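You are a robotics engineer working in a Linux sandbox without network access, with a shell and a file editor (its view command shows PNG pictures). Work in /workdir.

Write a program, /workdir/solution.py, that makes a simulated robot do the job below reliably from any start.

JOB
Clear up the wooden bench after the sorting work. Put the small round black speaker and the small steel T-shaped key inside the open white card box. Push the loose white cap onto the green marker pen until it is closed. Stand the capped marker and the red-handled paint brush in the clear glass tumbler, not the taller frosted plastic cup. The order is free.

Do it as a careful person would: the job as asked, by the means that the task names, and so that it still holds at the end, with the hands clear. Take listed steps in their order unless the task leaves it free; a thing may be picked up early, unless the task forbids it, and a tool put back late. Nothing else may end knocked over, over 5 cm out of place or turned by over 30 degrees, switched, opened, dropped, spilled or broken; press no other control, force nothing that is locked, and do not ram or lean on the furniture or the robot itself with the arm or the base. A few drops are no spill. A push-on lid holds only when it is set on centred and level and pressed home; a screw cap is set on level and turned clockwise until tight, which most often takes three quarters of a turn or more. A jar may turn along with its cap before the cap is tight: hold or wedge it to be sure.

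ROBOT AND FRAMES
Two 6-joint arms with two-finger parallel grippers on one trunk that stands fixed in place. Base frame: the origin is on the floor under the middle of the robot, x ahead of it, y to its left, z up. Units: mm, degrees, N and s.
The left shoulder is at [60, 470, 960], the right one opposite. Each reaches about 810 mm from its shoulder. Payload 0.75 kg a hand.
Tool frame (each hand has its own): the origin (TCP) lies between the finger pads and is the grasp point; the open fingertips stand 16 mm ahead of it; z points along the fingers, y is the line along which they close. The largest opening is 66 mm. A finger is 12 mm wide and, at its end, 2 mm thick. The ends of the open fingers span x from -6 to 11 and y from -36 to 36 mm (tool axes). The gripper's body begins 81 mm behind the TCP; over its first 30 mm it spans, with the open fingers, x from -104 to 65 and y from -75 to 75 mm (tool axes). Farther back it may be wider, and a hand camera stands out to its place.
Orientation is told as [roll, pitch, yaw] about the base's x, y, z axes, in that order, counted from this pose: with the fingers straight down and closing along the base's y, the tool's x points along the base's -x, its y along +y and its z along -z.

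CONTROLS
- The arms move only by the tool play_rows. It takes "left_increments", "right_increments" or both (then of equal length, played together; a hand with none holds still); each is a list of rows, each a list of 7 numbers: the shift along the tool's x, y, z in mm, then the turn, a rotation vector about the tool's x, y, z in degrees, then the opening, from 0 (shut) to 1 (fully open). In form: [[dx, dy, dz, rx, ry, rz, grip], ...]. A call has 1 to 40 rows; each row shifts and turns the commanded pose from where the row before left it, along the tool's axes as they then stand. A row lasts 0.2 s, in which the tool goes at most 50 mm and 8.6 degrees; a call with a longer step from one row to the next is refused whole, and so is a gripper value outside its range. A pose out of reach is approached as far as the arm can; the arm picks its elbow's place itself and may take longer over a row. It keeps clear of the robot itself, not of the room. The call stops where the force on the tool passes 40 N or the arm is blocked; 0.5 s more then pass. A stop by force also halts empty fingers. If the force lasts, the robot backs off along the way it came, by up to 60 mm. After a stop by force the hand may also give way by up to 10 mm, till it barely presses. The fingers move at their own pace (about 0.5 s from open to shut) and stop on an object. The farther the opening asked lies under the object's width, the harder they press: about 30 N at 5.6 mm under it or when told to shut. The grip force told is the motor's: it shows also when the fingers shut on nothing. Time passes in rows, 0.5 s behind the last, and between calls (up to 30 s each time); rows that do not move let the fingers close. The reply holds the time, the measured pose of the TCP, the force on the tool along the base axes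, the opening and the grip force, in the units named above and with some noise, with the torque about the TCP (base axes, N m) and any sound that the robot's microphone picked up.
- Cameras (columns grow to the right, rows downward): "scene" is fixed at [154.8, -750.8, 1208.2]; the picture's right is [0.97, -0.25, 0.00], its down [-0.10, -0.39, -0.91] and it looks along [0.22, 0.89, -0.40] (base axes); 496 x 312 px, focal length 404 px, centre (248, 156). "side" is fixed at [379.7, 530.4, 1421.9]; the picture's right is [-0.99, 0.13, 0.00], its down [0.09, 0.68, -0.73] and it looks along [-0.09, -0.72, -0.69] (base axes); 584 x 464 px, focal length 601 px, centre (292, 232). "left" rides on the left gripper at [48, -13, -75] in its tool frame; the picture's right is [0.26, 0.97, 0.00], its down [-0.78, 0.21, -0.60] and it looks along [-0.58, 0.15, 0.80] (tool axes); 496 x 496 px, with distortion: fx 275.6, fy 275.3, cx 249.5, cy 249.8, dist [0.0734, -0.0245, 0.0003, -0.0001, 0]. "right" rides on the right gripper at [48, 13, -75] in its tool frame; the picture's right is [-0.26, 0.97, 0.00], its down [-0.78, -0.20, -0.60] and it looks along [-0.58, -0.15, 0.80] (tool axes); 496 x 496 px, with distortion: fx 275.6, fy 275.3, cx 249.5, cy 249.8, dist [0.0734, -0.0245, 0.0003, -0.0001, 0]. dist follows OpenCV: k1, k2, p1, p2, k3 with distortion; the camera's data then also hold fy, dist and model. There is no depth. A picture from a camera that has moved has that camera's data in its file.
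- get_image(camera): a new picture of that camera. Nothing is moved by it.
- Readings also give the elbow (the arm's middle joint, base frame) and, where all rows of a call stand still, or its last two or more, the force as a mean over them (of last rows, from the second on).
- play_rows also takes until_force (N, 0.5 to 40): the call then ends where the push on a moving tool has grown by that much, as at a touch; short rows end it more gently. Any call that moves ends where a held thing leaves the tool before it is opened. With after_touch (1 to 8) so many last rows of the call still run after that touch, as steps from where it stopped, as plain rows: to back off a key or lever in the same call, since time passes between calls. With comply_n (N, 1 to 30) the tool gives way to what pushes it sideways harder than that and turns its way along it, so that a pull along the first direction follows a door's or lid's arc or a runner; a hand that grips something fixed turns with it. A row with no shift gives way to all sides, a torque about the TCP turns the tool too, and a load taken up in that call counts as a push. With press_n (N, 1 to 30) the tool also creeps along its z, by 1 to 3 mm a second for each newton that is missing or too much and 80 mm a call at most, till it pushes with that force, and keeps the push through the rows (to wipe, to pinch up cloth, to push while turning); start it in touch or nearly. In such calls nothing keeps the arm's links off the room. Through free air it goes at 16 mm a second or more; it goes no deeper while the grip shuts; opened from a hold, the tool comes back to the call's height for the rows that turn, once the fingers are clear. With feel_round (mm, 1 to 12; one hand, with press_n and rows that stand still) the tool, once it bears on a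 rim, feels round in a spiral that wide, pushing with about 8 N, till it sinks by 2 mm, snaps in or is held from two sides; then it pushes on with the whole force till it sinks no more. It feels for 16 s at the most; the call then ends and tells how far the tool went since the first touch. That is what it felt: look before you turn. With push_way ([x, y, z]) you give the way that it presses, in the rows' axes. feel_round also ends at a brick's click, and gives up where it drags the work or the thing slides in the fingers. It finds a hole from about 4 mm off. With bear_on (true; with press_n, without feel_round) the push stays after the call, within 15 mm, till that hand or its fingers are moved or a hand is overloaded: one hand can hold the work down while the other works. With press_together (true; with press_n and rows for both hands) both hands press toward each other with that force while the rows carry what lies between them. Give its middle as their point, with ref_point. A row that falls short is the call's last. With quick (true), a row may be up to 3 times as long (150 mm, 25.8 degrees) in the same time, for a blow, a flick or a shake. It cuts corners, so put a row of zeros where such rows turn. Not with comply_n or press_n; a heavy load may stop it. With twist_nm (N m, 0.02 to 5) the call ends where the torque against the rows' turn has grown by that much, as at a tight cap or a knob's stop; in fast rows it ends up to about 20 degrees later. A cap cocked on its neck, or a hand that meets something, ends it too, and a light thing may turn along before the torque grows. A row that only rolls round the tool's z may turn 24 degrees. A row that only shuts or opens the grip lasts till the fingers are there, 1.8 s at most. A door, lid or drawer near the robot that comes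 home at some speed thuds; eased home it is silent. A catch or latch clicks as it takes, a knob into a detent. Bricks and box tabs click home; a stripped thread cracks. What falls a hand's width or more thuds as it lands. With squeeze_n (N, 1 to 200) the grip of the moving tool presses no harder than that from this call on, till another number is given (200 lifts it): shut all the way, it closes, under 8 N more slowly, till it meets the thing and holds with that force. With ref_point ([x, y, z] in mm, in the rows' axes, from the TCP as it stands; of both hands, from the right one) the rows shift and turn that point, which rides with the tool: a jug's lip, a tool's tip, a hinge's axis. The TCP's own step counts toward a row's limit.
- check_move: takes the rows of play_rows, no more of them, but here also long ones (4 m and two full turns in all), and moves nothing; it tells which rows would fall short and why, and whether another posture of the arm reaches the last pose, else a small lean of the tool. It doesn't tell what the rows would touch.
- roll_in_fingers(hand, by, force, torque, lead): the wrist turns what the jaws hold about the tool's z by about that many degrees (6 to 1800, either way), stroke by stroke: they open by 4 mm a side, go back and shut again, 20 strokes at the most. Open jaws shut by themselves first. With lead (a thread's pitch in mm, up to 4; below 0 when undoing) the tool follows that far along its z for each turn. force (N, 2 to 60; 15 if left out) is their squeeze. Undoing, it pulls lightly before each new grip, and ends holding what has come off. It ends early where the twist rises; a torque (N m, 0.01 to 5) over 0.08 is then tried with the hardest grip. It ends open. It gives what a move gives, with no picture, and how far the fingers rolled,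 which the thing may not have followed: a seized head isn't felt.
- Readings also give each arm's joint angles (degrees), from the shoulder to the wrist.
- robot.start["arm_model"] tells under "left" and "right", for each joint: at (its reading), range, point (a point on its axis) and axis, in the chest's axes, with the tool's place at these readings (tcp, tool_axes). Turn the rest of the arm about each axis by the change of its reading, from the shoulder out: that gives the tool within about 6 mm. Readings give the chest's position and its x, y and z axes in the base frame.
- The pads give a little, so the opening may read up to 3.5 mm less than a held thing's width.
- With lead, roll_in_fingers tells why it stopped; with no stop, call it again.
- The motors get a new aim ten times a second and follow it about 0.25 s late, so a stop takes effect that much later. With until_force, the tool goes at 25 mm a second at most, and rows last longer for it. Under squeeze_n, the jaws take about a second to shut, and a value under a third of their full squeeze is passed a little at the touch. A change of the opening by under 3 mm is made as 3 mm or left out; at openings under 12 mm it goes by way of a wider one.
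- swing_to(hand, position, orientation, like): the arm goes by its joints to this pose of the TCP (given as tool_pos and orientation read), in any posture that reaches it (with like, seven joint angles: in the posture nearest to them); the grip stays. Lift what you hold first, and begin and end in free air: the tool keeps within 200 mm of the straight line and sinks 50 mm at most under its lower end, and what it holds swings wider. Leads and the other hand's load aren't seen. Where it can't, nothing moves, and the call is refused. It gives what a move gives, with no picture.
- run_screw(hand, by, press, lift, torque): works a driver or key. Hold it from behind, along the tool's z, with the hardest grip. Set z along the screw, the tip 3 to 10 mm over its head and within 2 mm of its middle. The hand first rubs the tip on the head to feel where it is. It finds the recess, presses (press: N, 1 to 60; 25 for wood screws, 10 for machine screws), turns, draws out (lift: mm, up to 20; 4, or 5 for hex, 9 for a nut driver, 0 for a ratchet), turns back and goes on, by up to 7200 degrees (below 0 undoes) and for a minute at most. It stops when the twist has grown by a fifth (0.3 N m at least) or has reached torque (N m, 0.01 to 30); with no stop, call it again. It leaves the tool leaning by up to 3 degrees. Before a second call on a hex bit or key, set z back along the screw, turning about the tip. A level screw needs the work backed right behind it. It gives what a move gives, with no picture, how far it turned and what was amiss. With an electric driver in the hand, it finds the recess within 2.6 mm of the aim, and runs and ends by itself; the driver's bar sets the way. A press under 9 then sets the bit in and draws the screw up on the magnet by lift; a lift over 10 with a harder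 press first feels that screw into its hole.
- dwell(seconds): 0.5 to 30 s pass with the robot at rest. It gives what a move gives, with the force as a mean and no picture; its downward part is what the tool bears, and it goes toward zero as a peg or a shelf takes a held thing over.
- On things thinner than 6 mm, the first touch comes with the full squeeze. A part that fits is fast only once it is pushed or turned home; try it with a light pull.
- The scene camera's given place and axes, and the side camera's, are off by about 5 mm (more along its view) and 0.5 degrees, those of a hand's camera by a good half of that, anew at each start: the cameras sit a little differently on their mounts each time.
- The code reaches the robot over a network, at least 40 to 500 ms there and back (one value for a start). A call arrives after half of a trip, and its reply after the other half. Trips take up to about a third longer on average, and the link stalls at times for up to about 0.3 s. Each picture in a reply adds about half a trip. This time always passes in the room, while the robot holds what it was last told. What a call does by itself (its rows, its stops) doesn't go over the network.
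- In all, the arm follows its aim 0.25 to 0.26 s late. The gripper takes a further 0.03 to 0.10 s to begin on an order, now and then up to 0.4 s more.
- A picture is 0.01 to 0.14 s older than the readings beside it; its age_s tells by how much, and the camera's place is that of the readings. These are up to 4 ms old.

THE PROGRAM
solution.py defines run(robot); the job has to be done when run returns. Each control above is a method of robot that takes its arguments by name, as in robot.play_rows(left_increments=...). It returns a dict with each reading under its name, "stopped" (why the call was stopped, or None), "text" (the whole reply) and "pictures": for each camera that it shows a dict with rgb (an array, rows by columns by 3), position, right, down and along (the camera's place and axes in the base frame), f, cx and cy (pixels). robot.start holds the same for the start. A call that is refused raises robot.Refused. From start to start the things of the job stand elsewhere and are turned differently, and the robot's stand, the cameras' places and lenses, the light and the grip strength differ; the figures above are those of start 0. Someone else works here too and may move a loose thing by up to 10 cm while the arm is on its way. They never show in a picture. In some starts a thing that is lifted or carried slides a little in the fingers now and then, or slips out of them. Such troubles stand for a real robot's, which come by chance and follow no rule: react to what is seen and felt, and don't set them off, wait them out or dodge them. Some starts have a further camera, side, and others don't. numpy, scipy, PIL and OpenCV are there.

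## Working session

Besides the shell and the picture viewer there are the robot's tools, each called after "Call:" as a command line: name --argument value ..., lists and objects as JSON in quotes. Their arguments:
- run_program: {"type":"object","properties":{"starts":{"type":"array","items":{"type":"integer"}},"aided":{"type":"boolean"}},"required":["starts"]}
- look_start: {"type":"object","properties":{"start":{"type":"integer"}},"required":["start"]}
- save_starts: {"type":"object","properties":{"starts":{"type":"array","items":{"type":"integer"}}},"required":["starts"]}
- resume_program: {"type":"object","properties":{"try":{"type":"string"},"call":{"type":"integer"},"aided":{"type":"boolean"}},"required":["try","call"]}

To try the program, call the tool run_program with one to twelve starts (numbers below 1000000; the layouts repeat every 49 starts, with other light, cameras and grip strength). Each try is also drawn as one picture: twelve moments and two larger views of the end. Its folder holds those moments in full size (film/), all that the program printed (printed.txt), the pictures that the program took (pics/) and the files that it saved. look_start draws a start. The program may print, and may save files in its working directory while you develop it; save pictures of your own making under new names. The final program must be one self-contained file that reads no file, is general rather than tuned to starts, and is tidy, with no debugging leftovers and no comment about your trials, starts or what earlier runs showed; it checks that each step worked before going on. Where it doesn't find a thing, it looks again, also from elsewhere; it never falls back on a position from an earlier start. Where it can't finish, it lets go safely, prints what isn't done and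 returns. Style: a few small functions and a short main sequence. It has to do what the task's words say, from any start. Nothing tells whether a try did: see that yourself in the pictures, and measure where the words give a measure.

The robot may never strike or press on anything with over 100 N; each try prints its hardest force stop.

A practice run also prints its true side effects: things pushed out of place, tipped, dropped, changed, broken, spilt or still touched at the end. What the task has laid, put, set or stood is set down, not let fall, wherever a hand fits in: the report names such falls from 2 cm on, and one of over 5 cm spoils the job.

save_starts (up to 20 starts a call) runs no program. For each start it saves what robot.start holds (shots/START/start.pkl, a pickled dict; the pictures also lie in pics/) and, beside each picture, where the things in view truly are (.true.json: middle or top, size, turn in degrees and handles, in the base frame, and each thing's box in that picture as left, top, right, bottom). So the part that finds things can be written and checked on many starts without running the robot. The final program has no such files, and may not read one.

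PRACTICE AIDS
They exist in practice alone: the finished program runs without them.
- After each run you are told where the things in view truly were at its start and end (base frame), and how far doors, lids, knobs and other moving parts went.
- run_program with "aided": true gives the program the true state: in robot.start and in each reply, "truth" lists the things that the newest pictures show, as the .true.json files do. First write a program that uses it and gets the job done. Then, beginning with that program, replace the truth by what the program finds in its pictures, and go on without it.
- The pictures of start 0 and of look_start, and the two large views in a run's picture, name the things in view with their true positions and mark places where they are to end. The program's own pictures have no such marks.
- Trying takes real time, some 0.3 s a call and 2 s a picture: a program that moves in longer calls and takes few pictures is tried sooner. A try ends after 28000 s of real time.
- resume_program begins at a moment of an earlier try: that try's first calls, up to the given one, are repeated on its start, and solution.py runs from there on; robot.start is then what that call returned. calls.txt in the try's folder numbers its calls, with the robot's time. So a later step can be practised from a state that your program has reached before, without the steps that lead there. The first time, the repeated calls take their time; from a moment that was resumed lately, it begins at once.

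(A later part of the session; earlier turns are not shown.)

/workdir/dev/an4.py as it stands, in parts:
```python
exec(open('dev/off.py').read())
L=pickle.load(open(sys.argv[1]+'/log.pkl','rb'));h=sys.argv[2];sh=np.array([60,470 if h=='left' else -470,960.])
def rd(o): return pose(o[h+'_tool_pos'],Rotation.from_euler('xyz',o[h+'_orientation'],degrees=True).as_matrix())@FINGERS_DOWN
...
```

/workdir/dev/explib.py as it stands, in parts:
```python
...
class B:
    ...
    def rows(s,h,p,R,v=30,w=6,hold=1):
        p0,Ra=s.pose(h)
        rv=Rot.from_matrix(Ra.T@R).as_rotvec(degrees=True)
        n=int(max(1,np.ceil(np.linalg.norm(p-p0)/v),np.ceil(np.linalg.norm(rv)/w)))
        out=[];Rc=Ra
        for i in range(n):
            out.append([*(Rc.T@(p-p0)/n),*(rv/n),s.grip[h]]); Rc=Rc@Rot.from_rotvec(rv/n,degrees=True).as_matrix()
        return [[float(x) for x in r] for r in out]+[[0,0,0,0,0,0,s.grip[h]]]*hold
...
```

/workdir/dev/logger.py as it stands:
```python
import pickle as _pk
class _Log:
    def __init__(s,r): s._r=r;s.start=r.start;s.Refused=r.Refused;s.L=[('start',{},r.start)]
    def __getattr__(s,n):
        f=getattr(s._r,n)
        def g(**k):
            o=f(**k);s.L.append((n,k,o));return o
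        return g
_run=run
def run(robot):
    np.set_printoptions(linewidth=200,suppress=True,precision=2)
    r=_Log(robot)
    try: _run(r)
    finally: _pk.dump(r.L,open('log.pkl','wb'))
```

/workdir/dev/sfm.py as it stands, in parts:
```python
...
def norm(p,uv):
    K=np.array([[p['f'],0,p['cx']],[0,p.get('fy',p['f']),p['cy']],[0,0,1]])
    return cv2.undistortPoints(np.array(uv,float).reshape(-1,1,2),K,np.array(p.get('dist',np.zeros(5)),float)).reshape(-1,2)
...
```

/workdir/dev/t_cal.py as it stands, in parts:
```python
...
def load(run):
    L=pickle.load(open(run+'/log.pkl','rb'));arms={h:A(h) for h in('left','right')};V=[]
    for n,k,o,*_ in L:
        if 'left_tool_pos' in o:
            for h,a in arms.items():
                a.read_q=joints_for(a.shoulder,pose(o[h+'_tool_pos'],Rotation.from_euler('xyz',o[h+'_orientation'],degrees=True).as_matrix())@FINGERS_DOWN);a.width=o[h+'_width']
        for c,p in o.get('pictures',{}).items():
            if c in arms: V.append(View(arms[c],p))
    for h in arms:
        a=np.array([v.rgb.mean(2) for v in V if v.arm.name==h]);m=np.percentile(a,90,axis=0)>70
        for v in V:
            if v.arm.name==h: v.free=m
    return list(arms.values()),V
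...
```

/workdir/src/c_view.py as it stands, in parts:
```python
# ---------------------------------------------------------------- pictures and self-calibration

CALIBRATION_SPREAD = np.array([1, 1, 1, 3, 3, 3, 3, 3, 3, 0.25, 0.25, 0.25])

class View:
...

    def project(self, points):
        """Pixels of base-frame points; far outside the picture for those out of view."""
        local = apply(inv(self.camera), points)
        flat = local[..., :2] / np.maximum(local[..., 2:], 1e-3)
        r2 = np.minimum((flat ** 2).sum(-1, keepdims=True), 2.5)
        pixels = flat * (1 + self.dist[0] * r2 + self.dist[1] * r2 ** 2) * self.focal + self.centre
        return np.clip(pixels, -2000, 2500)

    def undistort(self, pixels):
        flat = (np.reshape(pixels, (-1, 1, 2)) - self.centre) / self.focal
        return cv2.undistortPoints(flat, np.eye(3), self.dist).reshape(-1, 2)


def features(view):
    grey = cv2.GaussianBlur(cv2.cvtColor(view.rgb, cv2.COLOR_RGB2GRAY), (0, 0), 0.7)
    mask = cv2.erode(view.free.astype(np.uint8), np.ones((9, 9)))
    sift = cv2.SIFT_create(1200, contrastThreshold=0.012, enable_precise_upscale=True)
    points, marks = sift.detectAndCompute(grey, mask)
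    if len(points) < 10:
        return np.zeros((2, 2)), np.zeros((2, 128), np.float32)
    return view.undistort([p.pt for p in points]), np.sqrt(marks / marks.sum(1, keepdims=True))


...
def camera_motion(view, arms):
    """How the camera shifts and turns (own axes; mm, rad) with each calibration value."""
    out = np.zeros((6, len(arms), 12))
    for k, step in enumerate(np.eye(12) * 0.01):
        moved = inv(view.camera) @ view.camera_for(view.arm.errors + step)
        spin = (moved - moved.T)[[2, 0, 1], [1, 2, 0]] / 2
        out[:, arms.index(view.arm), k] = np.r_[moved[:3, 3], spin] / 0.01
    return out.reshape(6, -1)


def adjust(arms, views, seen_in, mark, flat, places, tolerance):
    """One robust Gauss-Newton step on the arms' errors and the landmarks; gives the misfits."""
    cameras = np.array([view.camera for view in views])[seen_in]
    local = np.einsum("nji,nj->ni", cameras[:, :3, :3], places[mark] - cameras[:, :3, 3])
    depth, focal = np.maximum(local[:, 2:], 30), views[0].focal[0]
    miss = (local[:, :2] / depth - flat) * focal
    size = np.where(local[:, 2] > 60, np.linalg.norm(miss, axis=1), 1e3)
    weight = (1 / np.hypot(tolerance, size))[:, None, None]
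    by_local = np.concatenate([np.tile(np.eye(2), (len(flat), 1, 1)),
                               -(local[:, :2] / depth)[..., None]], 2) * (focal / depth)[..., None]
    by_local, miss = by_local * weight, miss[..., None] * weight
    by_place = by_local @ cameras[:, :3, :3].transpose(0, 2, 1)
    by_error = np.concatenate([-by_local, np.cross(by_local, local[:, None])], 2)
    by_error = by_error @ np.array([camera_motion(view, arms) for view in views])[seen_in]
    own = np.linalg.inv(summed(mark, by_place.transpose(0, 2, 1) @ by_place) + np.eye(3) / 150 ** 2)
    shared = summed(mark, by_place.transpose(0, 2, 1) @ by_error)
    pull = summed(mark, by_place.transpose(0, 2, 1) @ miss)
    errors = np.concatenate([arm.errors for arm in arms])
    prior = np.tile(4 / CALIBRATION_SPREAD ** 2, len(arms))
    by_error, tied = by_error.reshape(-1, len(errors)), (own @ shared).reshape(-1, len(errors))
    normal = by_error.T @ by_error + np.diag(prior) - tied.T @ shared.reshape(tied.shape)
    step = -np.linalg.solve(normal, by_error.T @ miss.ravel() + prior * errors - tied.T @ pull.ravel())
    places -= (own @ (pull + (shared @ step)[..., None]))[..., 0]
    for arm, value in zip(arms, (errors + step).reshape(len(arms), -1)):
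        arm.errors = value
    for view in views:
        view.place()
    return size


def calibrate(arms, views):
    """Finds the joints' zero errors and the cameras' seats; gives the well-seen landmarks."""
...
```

View /workdir/v/a.png

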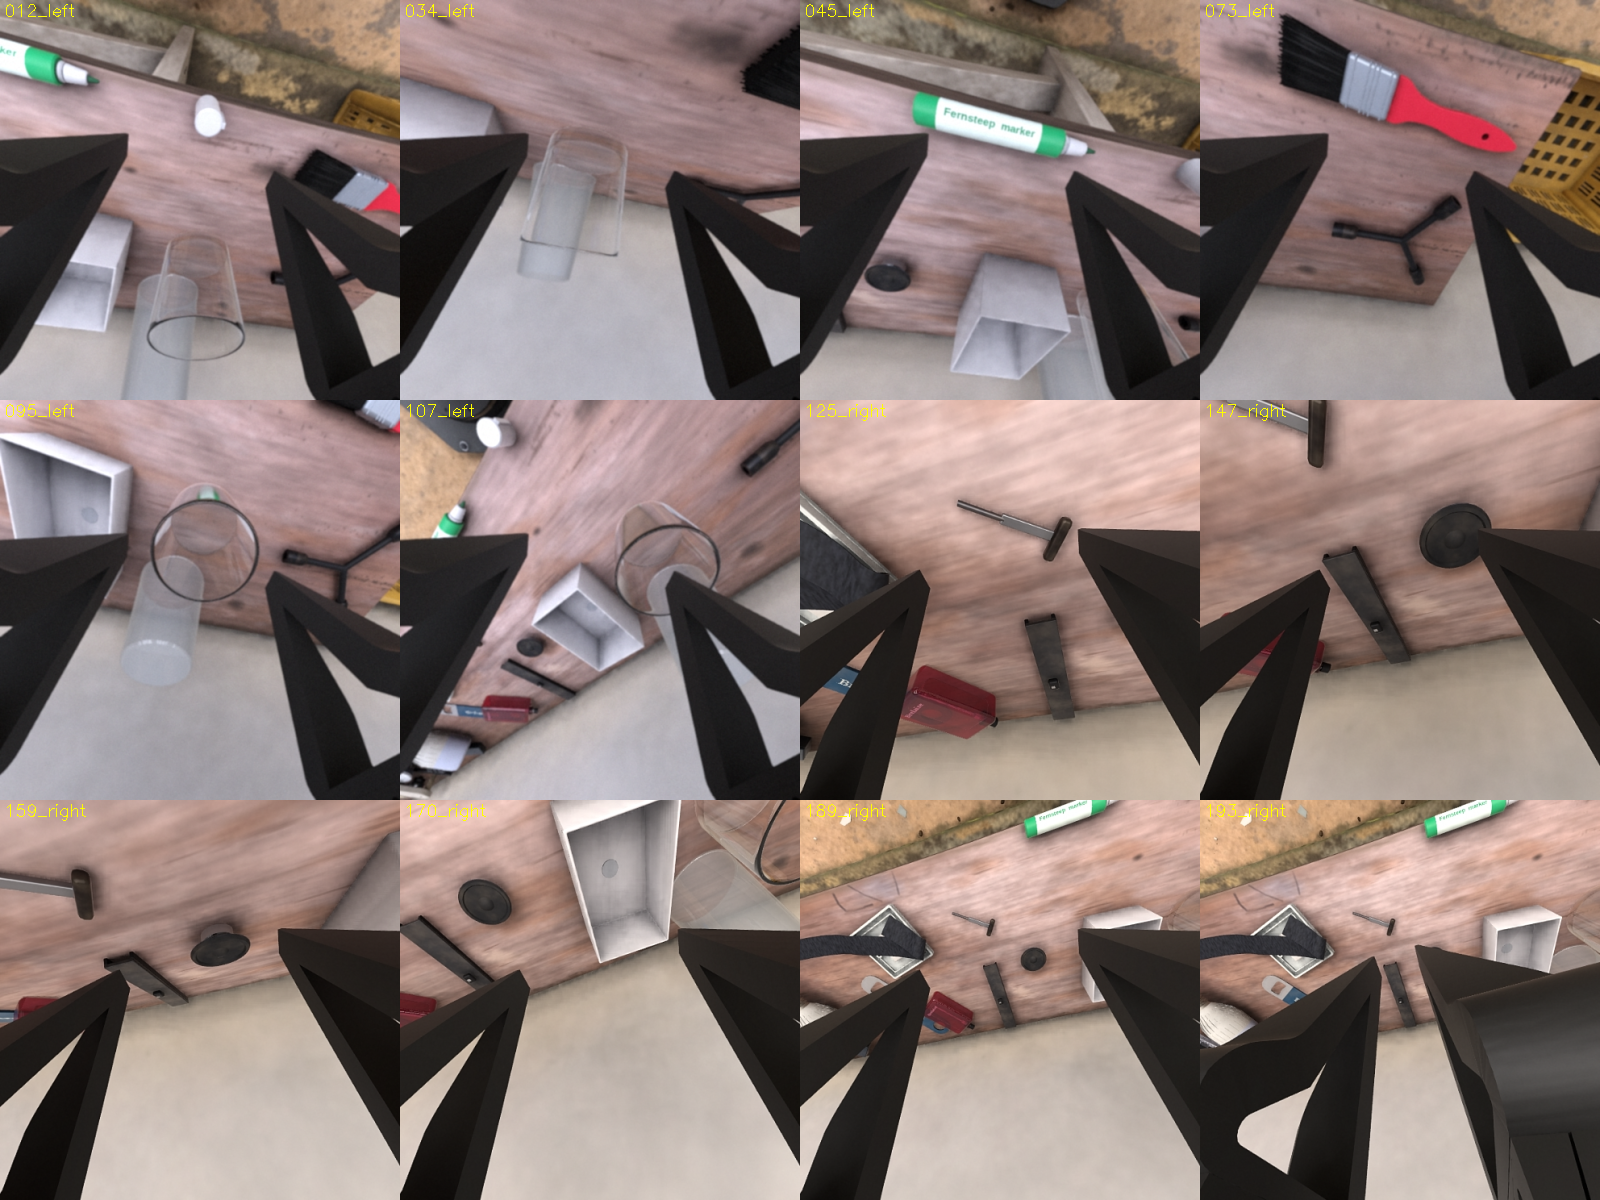

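```bash
cd /workdir; mkdir -p old; cp -r src old/src1; cat > src/a_kin.py <<'E'
import itertools

import cv2
import numpy as np
from scipy import ndimage, sparse
from scipy.spatial import cKDTree
from scipy.spatial.distance import cdist
from scipy.spatial.transform import Rotation

X, Y, Z = np.eye(3)
RANDOM = np.random.default_rng(0)


class Trouble(Exception):
    """A step did not work out."""


# ---------------------------------------------------------------- poses (4 x 4, mm, degrees)

def pose(place=(0, 0, 0), axes=np.eye(3)):
    out = np.eye(4)
    out[:3, :3], out[:3, 3] = axes, place
    return out


def shift(*place):
    return pose(np.ravel(place))


def turn(axis, degrees=1.0):
    return pose(axes=cv2.Rodrigues(np.radians(np.multiply(axis, degrees), dtype=float))[0])


def rotvec(frame):
    return Rotation.from_matrix(frame[:3, :3]).as_rotvec(degrees=True)


def inv(frame):
    return pose(-frame[:3, :3].T @ frame[:3, 3], frame[:3, :3].T)


def apply(frame, points):
    return np.asarray(points, float) @ frame[:3, :3].T + frame[:3, 3]


def unit(vector):
    return vector / (np.linalg.norm(vector, axis=-1, keepdims=True) + 1e-12)


def gap(a, b):
    """Distance and angle between two poses."""
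    cosine = np.clip((np.sum(a[:3, :3] * b[:3, :3]) - 1) / 2, -1, 1)
    return np.linalg.norm(a[:3, 3] - b[:3, 3]), np.degrees(np.arccos(cosine))


def lean(degrees):
    """A turn by so many degrees about a level axis drawn at random."""
    return turn(turn(Z, RANDOM.uniform(0, 360))[:3, 0], degrees)


# ---------------------------------------------------------------- arm kinematics and shape

UPPER_ARM, FOREARM, WRIST_TO_TCP = np.array([59.55, 0, 300]), 300.0, 199.7
JOINT_LOW = np.array([-120, -98, 30, -150, 15, -165])
JOINT_HIGH = np.array([120, 66, 165, 150, 118, 165])
FINGERS_DOWN = turn(Y, 180)
FULL_OPENING = 66.0


def links(q):
    """The elbow's, the wrist's and the tool's frame at these joint angles, from the shoulder."""
    elbow = turn(Z, q[0]) @ turn(Y, q[1]) @ shift(UPPER_ARM) @ turn(Y, q[2] - 90)
    wrist = elbow @ shift(FOREARM * X) @ turn(X, q[3]) @ turn(Y, q[4])
    return elbow, wrist, wrist @ turn(X, q[5]) @ shift(WRIST_TO_TCP * X) @ turn(Y, 90)


def joints_for(tool):
    """The elbow-up joint angles that give this tool pose, or None out of reach."""
    wrist = tool[:3, 3] - WRIST_TO_TCP * tool[:3, 2]
    span, upper = np.linalg.norm(wrist), np.linalg.norm(UPPER_ARM)
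    if not 50 < span < upper + FOREARM:
        return None
    crank = np.arctan2(UPPER_ARM[0], UPPER_ARM[2])
    lift = np.arccos((upper ** 2 + span ** 2 - FOREARM ** 2) / (2 * upper * span))
    bend = np.arccos((span ** 2 - upper ** 2 - FOREARM ** 2) / (2 * upper * FOREARM))
    q = np.degrees([np.arctan2(wrist[1], wrist[0]),
                    np.arccos(wrist[2] / span) - lift - crank, bend + crank])
    m = (turn(Z, q[0]) @ turn(Y, q[1] + q[2] - 90)).T @ tool @ turn(Y, -90)
    return np.r_[q, np.degrees([np.arctan2(m[1, 0], -m[2, 0]), np.arccos(np.clip(m[0, 0], -1, 1)),
                                np.arctan2(m[0, 1], m[0, 2])])]


def finger_balls():
    """Balls (x, y, z, radius) that fill the two shut fingers."""
    balls = []
    for z in (14.8, 12, 8, 3, -3, -10, -19, -30, -42, -55, -67):
        radius = np.interp(z, [-55, -40, -20, 0, 16], [14.5, 13, 8.5, 4, 1])
        half = np.interp(z, [-60, -50, 0, 16], [18, 28, 10, 5]) - radius
        balls += [[x * half, y * radius, z, radius] for x in (-1, 0, 1) for y in (-1, 1)]
    return np.array(balls)


FINGER_BALLS = finger_balls()
PALM_BALLS = np.array([[x, y, -90, 18] for x in (-14, 6) for y in np.linspace(-60, 60, 7)]
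                      + [[48, y, -88, 20] for y in (-18, 0, 18)]
                      + [[-80, y, z, 30] for y in (-10, 10) for z in (-108, -130)]
                      + [[0, 0, z, 42] for z in (-125, -160, -200)])


def fingers(opening):
    return FINGER_BALLS + np.sign(FINGER_BALLS) * [0, opening / 2, 0, 0]


def moved(frame, balls):
    return np.column_stack([apply(frame, balls[:, :3]), balls[:, 3]])


E
cat > src/b_arm.py <<'E'
# ---------------------------------------------------------------- moving an arm

FRICTION_BAND = np.array([0.08, 0.9, 0.35, 0.08, 0.25, 0.15])
USUAL_BENCH_HEIGHT = 750


def eased(count):
    return (1 - np.cos(np.pi * np.arange(1, count + 1) / count)) / 2


class Arm:
    """One arm. Its poses are in the bench's frame and have the calibrated errors added.

    errors: the six joints' zeros, the camera's shift and turn, the shoulder's shift and tilt.
    """

    def __init__(self, robot, name):
        self.robot, self.name = robot, name
        self.shoulder = np.add(robot.start["chest position"], robot.start["arm_model"][name]["point"][1])
        self.stand = shift(0, 0, -USUAL_BENCH_HEIGHT)
        self.set_errors(np.zeros(17))
        self.lead = np.zeros(6)
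        self.opening = FULL_OPENING
        self.load = None
        self.read(robot.start)

    def base_for(self, errors):
        return self.stand @ shift(self.shoulder + errors[12:15]) @ turn([*errors[15:], 0])

    def set_errors(self, errors):
        self.errors, self.base = errors, self.base_for(errors)

    def read(self, reply):
        spin = Rotation.from_euler("xyz", reply[self.name + "_orientation"], degrees=True)
        q = joints_for(pose(reply[self.name + "_tool_pos"] - self.shoulder, spin.as_matrix()) @ FINGERS_DOWN)
        if q is not None:
            self.read_q = q
        self.width = reply[self.name + "_width"]
        self.force = np.array(reply[self.name + "_wrist_force"])

    @property
    def q(self):
        return self.read_q + self.errors[:6]

    @property
    def tool(self):
        return self.tool_at(self.q)

    def tool_at(self, q):
        return self.base @ links(q)[2]

    def solve(self, tool):
        q = joints_for(inv(self.base) @ tool)
        return q if q is not None and (q > JOINT_LOW).all() and (q < JOINT_HIGH).all() else None

    def balls(self, q, opening):
        """Balls that fill the fingers, the palm and the forearm."""
        elbow, wrist, tool = self.base @ links(q)
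        forearm = np.linspace([*wrist[:3, 3], 35], [*elbow[:3, 3], 45], 7)
        return np.vstack([moved(tool, fingers(opening)), moved(tool, PALM_BALLS), forearm])

    def line(self, start, goal, speed):
        """Joint angles along a straight move at about speed mm a row, or None out of reach."""
        length, angle = gap(start, goal)
        spin = rotvec(inv(start) @ goal)
        path = [joints_for(inv(self.base) @ shift(s * (goal - start)[:3, 3]) @ start @ turn(spin, s))
                for s in eased(int(1.6 * max(length / speed, angle / 5)) + 1)]
        return None if any(q is None for q in path) else path

    def arc(self, start, goal):
        """Joint angles along a move by the joints."""
        tools = [links(q)[2] for q in np.linspace(start, goal, 5)]
        length, angle = 4 * np.max([gap(a, b) for a, b in zip(tools, tools[1:])], axis=0)
        return [start + s * (goal - start) for s in eased(int(1.6 * max(length / 32, angle / 6.5)) + 1)]

    def play(self, rows, **options):
        for first in range(0, len(rows), 40):
            chunk = [[*map(float, row), self.opening / FULL_OPENING] for row in rows[first:first + 40]]
            reply = self.robot.play_rows(**{self.name + "_increments": chunk}, **options)
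            self.read(reply)
            if reply["stopped"]:
                break
        return reply["stopped"]

    def follow(self, path, **options):
        """Runs along joint angles, leading each joint by its friction; tells why it stopped."""
        stops = np.vstack([self.read_q, np.array(path) - self.errors[:6]])
        aims, lead = [self.read_q + self.lead], self.lead
        for before, after in zip(stops, stops[1:]):
            lead = np.where(np.abs(after - before) > 0.02, np.sign(after - before) * FRICTION_BAND, lead)
            aims.append(after + lead)
        tools = [links(q)[2] for q in aims + aims[-1:]]
        steps = [inv(a) @ b for a, b in zip(tools, tools[1:])]
        stopped = self.play([np.r_[step[:3, 3], rotvec(step)] for step in steps], **options)
        self.lead = lead if stopped else np.clip(aims[-1] - self.read_q, -FRICTION_BAND, FRICTION_BAND)
        return stopped

    def settle(self, goal, tolerance=0.7):
        """Takes up what a move has left over."""
        for _ in range(6):
            off, angle = gap(self.tool, goal)
            q = joints_for(inv(self.base) @ goal)
            if q is None or (off < tolerance and angle < tolerance):
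                break
            self.follow([q])

    def grip(self, opening, **options):
        self.opening = float(np.clip(opening, 0, FULL_OPENING))
        self.play([np.zeros(6)] * 3, **options)


E
python - <<'E'
s=open('/workdir/src/c_view.py').read()
a=s.index('CALIBRATION_SPREAD');b=s.index('    def project')
s=s[:a]+'''CALIBRATION_SPREAD = np.array([1, 1, 1, 3, 3, 3, 3, 3, 3, 0.25, 0.25, 0.25, 2, 2, 2, 0.2, 0.2])


class View:
    """A hand camera's picture, placed by its arm's present calibration."""

    def __init__(self, arm, other, picture):
        self.arm, self.read_q = arm, arm.read_q
        self.rgb = np.ascontiguousarray(picture["rgb"])
        self.tones = cv2.GaussianBlur(np.log(self.rgb + np.float32(12)), (0, 0), 0.7)
        axes = np.column_stack([picture["right"], picture["down"], picture["along"]])
        read = pose(picture["position"] - arm.shoulder, Rotation.from_matrix(axes).as_matrix())
        self.mount = inv(links(self.read_q)[2]) @ read
        self.focal = np.array([picture["f"], picture.get("fy", picture["f"])])
        self.centre = np.array([picture["cx"], picture["cy"]])
        self.dist = np.array(picture.get("dist", np.zeros(5)), float)
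        self.place()
        self.free = np.ones(self.rgb.shape[:2], np.uint8)
        self.hide(moved(arm.tool, fingers(arm.width)))
        self.hide(other.balls(other.q, other.width))

    def camera_for(self, errors):
        tool = self.arm.base_for(errors) @ links(self.read_q + errors[:6])[2]
        return tool @ shift(errors[6:9]) @ self.mount @ turn(errors[9:12])

    def place(self):
        self.camera = self.camera_for(self.arm.errors)
        self.eye = self.camera[:3, 3]

    def hide(self, balls):
        """Marks the pixels that these balls cover as not free."""
        for outline in self.project(balls[:, None, :3] + (1.15 * balls[:, None, 3:] + 1.5) * BALL):
            if np.ptp(outline, axis=0).max() < 900:
                cv2.fillConvexPoly(self.free, cv2.convexHull(outline.astype(np.int32)), 0)

'''+s[b:]
s=s.replace('''CALIBRATION_SPREAD = ''','''BALL = unit(np.array([way for way in itertools.product((-1, 0, 1), repeat=3) if any(way)]))
CALIBRATION_SPREAD = ''',1)
s=s.replace('cv2.erode(view.free.astype(np.uint8), np.ones((9, 9)))','cv2.erode(view.free, np.ones((9, 9)))')
s=s.replace('np.zeros((6, len(arms), 12))','np.zeros((6, len(arms), len(CALIBRATION_SPREAD)))').replace('np.eye(12) * 0.01','np.eye(len(CALIBRATION_SPREAD)) * 0.01')
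s=s.replace('        arm.errors = value','        arm.set_errors(value)')
s=s.replace("moved = inv(view.camera) @","change = inv(view.camera) @").replace("(moved - moved.T)","(change - change.T)").replace("np.r_[moved[:3, 3], spin]","np.r_[change[:3, 3], spin]")
s=s.replace("Pixels of base-frame points","Pixels of these points")
open('/workdir/src/c_view.py','w').write(s)
E
cat > dev/off.py <<'E'
import sys,pickle,time,glob
exec(''.join(open(f).read() for f in sorted(glob.glob('src/*.py'))))
np.set_printoptions(linewidth=200,suppress=True,precision=2)
class FakeRobot:
    def __init__(s,start): s.start=start
def load(run,upto=None):
    L=pickle.load(open(run+'/log.pkl','rb'));r=FakeRobot(L[0][2]);arms={h:Arm(r,h) for h in('left','right')};V=[]
    for i,(n,k,o,*_) in enumerate(L[:upto]):
        if 'left_tool_pos' in o:
            for a in arms.values(): a.read(o)
        for c,p in o.get('pictures',{}).items():
            if c in arms: V.append(View(arms[c],arms['left' if c=='right' else 'right'],p));V[-1].call=i
    return list(arms.values()),V
def ortho(v,F,w,h,k,gam=1,step=10):
    u,t=np.meshgrid(np.arange(w[0],w[1],1/k),np.arange(h[0],h[1],1/k))
    px=v.project(apply(F,np.stack([u,t,0*u],-1))).astype('f4')
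    im=cv2.remap(v.rgb,px[...,0],px[...,1],cv2.INTER_CUBIC)[:,:,::-1];im=(255*(im/255)**gam).astype('u1').copy();o=im.copy()
    for x in range(-300,300,step):
        cv2.line(o,(int((x-w[0])*k),0),(int((x-w[0])*k),2000),(0,255,255) if x%50==0 else (255,255,0),1)
        cv2.line(o,(0,int((x-h[0])*k)),(2000,int((x-h[0])*k)),(0,255,255) if x%50==0 else (255,255,0),1)
    im=cv2.addWeighted(im,.75,o,.25,0)
    for x in range(-300,300,2*step):
        cv2.putText(im,str(x),(int((x-w[0])*k),10),0,.35,(0,0,255),1);cv2.putText(im,str(x),(0,int((x-h[0])*k)),0,.35,(0,0,255),1)
    return im
def sheet(name,ims,n,S=None):
    if S: ims=[cv2.resize(i,None,fx=S/max(i.shape[:2]),fy=S/max(i.shape[:2]),interpolation=cv2.INTER_AREA) for i in ims]
    h=max(i.shape[0] for i in ims);w=max(i.shape[1] for i in ims)
    ims=[np.pad(i,((0,h-i.shape[0]),(0,w-i.shape[1]),(0,0))) for i in ims]
    while len(ims)%n: ims.append(ims[0]*0)
    cv2.imwrite(name,np.vstack([np.hstack(ims[i:i+n]) for i in range(0,len(ims),n)]))
E
cat > /tmp/t.py <<'E'
exec(open('dev/off.py').read())
arms,V=load('runs/006_start1')
ims=[]
for v in [V[2],V[11]]+V[-12:-2]:
    im=(255*(v.rgb[:,:,::-1]/255)**.6).astype('u1').copy();cs,_=cv2.findContours(v.free,cv2.RETR_LIST,cv2.CHAIN_APPROX_NONE);cv2.drawContours(im,cs,-1,(0,0,255),2);ims.append(im)
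sheet('v/a.png',ims,4,380)
E
python /tmp/t.py
```

```text
(no output)
```

View /workdir/v/a.png

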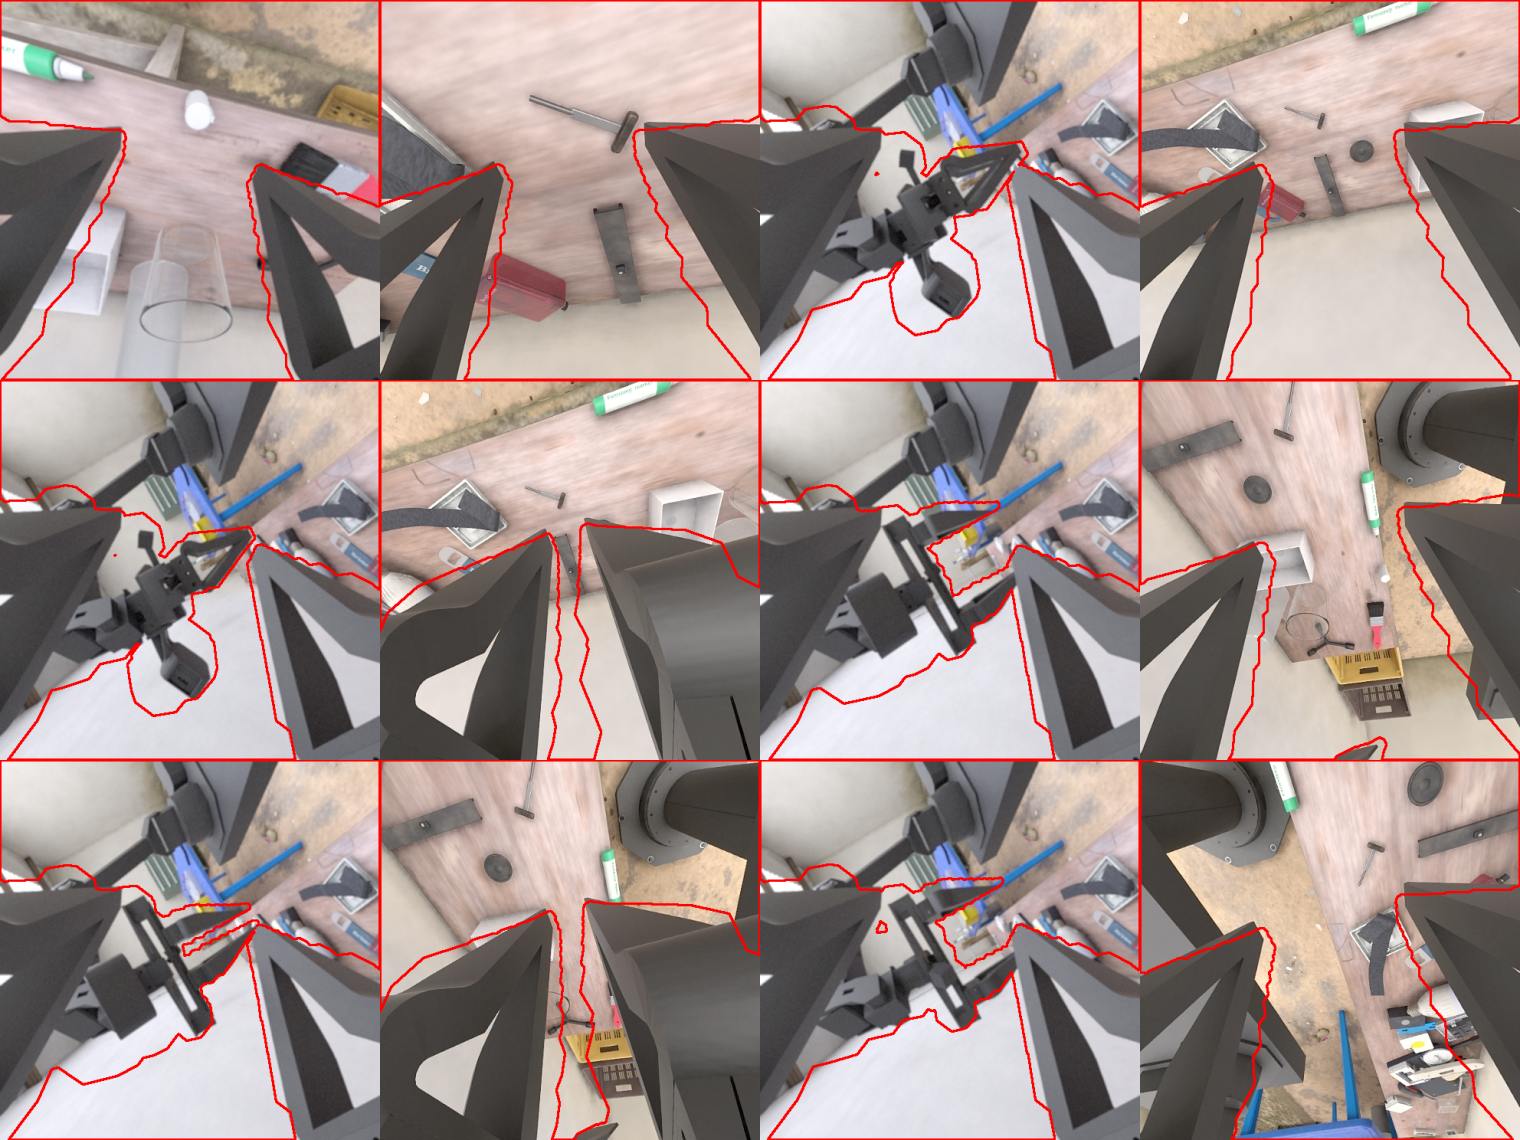

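```bash
cd /workdir; python - <<'E'
s=open('/workdir/src/c_view.py').read()
a=s.index('    def hide');b=s.index('    def project')
s=s[:a]+'''    def hide(self, balls):
        """Marks the pixels that these balls cover as not free."""
        size = np.array(self.free.shape[::-1])
        grid = np.stack(np.meshgrid(*(np.arange(0.5, n, 2) for n in size)), -1)
        rays = unit(np.c_[self.undistort(grid), np.ones(grid.size // 2)]).astype(np.float32)
        local = apply(inv(self.camera), balls[:, :3])
        tangent = np.sqrt(np.maximum((local ** 2).sum(1) - (1.15 * balls[:, 3] + 1.5) ** 2, 1))
        clear = (rays @ (local / tangent[:, None]).T.astype(np.float32)).max(1) < 1
        self.free &= cv2.resize(clear.reshape(grid.shape[:2]).astype(np.uint8), size)

'''+s[b:]
s=s.replace('''BALL = unit(np.array([way for way in itertools.product((-1, 0, 1), repeat=3) if any(way)]))
''','')
s=s.replace('''        self.hide(moved(arm.tool, fingers(arm.width)))
        self.hide(other.balls(other.q, other.width))
''','''        self.hide(np.vstack([moved(arm.tool, fingers(arm.width)), other.balls(other.q, other.width)]))
''')
open('/workdir/src/c_view.py','w').write(s)
E
cat > src/f_room.py <<'E'
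# ---------------------------------------------------------------- the room and ways through it

class Room:
    """The arms, the bench and the things on it.

    The bench's frame has z up from its top and x from its front edge toward the wall.
    """

    def __init__(self, robot):
        self.robot = robot
        self.arms = [Arm(robot, "left"), Arm(robot, "right")]
        self.wall = 480.0
        self.survey = []
        self.things = []

    def other(self, arm):
        return self.arms[arm is self.arms[0]]

    def picture(self, arm):
        picture = self.robot.get_image(camera=arm.name)["pictures"][arm.name]
        return View(arm, self.other(arm), picture)

    def clearance(self, arm, q, opening=None, touching=()):
        """The least distance from the arm and its load to what it is not meant to touch."""
        balls = arm.balls(q, max(arm.width, arm.opening) if opening is None else opening)
        if arm.load:
            balls = np.vstack([moved(arm.tool_at(q) @ arm.load.hold, arm.load.balls), balls])
        centres, radii = balls[:, :3], balls[:, 3]
        table = apply(inv(arm.stand), centres) - [200, 0, 900]
        away = np.minimum(self.wall - centres[:, 0], np.maximum(table[:, 0], table[:, 2]))
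        first = -len(PALM_BALLS) - 7 if "bench" in touching else 0
        away[first:] = np.minimum(away, centres[:, 2])[first:]
        other = self.other(arm)
        if other not in touching:
            theirs = other.balls(other.q, other.width)
            away = np.minimum(away, (cdist(centres, theirs[:, :3]) - theirs[:, 3]).min(1))
        for thing in self.things:
            if thing.pose is not None and thing is not arm.load and thing not in touching:
                away = np.minimum(away, thing.distance(centres))
        return (away - radii).min()

    def route(self, arm, goal):
        """Joint angles to pass through on a free way to the goal."""
        margin = min(25, self.clearance(arm, arm.q), self.clearance(arm, goal)) - 4

        def free(a, b):
            steps = np.linspace(a, b, int(np.abs((b - a) * [2, 2, 2, 1, 1, 1]).max() / 4) + 2)
            return all(self.clearance(arm, q) > margin for q in RANDOM.permutation(steps))

        if free(arm.q, goal):
            return [goal]
        trees = [[arm.q]], [[goal]]
        for spread in np.linspace(4, 40, 250):
            via = arm.q + RANDOM.uniform() * (goal - arm.q) + RANDOM.normal(0, spread, 6)
            via = np.clip(via - [0, spread / 2, 0, 0, 0, 0], JOINT_LOW, JOINT_HIGH)
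            if self.clearance(arm, via) < margin + 10:
                continue
            ways = [min(tree, key=lambda way: np.linalg.norm(way[-1] - via)) for tree in trees]
            joined = [free(way[-1], via) for way in ways]
            if all(joined):
                return ways[0][1:] + [via] + ways[1][::-1]
            for tree, way in itertools.compress(zip(trees, ways), joined):
                tree.append(way + [via])
        raise Trouble(f"the {arm.name} arm finds no free way")

    def travel(self, arm, goal):
        stops = [arm.q] + self.route(arm, goal)
        stopped = arm.follow([q for a, b in zip(stops, stops[1:]) for q in arm.arc(a, b)])
        if stopped:
            raise Trouble(f"the {arm.name} arm was stopped on its way: {stopped}")

    def park(self, arm):
        side = np.sign(arm.shoulder[1])
        goal = arm.solve(arm.stand @ shift(290, side * 380, 1060) @ FINGERS_DOWN)
        if np.abs(goal - arm.q).max() > 5:
            self.travel(arm, goal)

    def viewpoints(self, arm, target, reach, slant=(0, 40)):
        """Free postures in which the fingers point at the target from that far away."""
        for _ in range(200):
            aim = shift(target) @ lean(RANDOM.uniform(*slant)) @ turn(Z, RANDOM.uniform(0, 360))
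            q = arm.solve(aim @ FINGERS_DOWN @ shift(0, 0, -reach))
            if q is not None and q[2] > 45 and abs(q[3]) < 110 and self.clearance(arm, q) > 30:
                yield q


def survey_view(room, arm, target, reach):
    """Takes a picture of the target from a posture unlike the earlier ones."""
    earlier = [view.read_q for view in room.survey if view.arm is arm] or [arm.q]
    postures = [q for q in room.viewpoints(arm, target, reach, (5, 35)) if abs(q[5]) < 125]
    if postures:
        novelty = cdist(postures, earlier).min(1) - 0.25 * cdist(postures, [arm.q])[:, 0]
        room.travel(arm, postures[novelty.argmax()])
        room.survey.append(room.picture(arm))


def bench_frame(marks):
    """The bench's frame and its depth, from the landmarks that lie in its top."""
    heights = marks[np.abs(marks[:, 2] + 40) < 140, 2]
    level = heights[np.argmax((np.abs(heights[:, None] - heights) < 4).sum(1))]
    ones, plane = np.c_[marks[:, :2], np.ones(len(marks))], np.array([0, 0, level])
    for tolerance in (8, 5, 3, 2, 2):
        top = np.abs(ones @ plane - marks[:, 2]) < tolerance
        plane = np.linalg.lstsq(ones[top], marks[top, 2], rcond=None)[0]
    level = shift(0, 0, plane[2]) @ turn(np.degrees([plane[1], -plane[0], 0]))
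    flat = apply(inv(level), marks[top])
    flat = flat[cKDTree(flat).query(flat, 4)[0][:, -1] < 45]
    frames = [turn(Z, angle) for angle in np.arange(-85, 85, 0.25)]
    spans = np.array([np.percentile(flat @ frame[:3, 0], [0.2, 99.8]) for frame in frames])
    best = np.argmin(spans[:, 1] - spans[:, 0])
    return level @ frames[best] @ shift(spans[best, 0] * X), np.ptp(spans[best])


def measure_bench(room):
    frame, room.wall = bench_frame(calibrate(room.arms, room.survey))
    for arm in room.arms:
        arm.stand = inv(frame) @ arm.stand
        arm.set_errors(arm.errors)
    for view in room.survey:
        view.place()


def survey(room):
    """Looks over the bench, and from the pictures calibrates the arms and measures the bench."""
    for arm in room.arms:
        room.park(arm)
    for arm, side in zip(room.arms, (1, -1)):
        for along in (200, 120, 40, 0, 80, 160):
            survey_view(room, arm, [450, side * along, 0], 330)
        room.park(arm)
    measure_bench(room)
    for arm, side in zip(room.arms, (1, -1)):
        for along in (300, 220, 140, 60, -20, -100, 20, 180):
            survey_view(room, arm, [room.wall * RANDOM.uniform(0.25, 0.6), side * along, 0], 230)
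        room.park(arm)
    measure_bench(room)


E
cat > dev/exp4.py <<'E'
def run(robot):
    import time
    room=Room(robot);t=time.process_time()
    try: survey(room)
    finally:
        a=room.arms[0];print(len(room.survey),room.wall,inv(a.stand)[:3,3],rotvec(inv(a.stand)),time.process_time()-t)
E
cat > mk.sh <<'E'
#!/bin/sh
cat src/*.py "$@" dev/logger.py > solution.py
E
chmod +x mk.sh; ./mk.sh dev/exp4.py
cat > /tmp/t.py <<'E'
exec(open('dev/off.py').read())
for s in (1,3,7):
    arms,V=load(f'runs/005_start{s}');V=V[2:];V=V[::4]
    t=time.time();m=calibrate(arms,V);F,d=bench_frame(m);print(len(m),F[:3,3],rotvec(F),d,time.time()-t);print(arms[0].errors,arms[1].errors,sep='\n')
E
python /tmp/t.py
```

```text
860 [336.76   5.88 -16.  ] [-0.04  0.07  1.  ] 293.7607529838785 3.07529354095459
[ 1.02  0.11  0.35 -0.22  3.71  1.99  0.34  0.46 -1.59  0.03  0.06  0.07  0.31  1.76  0.34  0.05 -0.03]
[ 0.13 -0.1  -0.09  2.68 -0.55 -1.91 -4.61 -0.06  6.06  0.02 -0.08 -0.06 -0.29 -1.81 -0.26 -0.1   0.02]
668 [347.9    1.52 -16.08] [ 0.04 -0.05  0.25] 239.50338435244186 2.6675336360931396
[ 1.1  -0.04  0.23 -2.23 -0.4   1.85 -1.6   1.73  3.61 -0.19  0.15  0.11  0.56 -0.02  0.81 -0.08  0.04]
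[ 1.05  0.07  0.12 -2.39 -1.96 -3.19 -1.93 -1.57  2.37 -0.07 -0.03 -0.03 -0.54 -0.03 -0.76 -0.04 -0.05]
721 [349.85   3.05 -16.29] [0.07 0.09 0.5 ] 245.12596504160973 2.5533287525177
[ 0.45  0.13  0.28 -3.4  -2.22  1.43 -0.13 -0.3  -0.52  0.03  0.16  0.14 -0.03  0.97  0.47 -0.11 -0.26]
[-0.56 -0.59  0.71  0.13  0.16  3.29  2.99  1.15 -0.73 -0.15 -0.09 -0.03  0.03 -0.96 -0.45  0.03  0.26]
```

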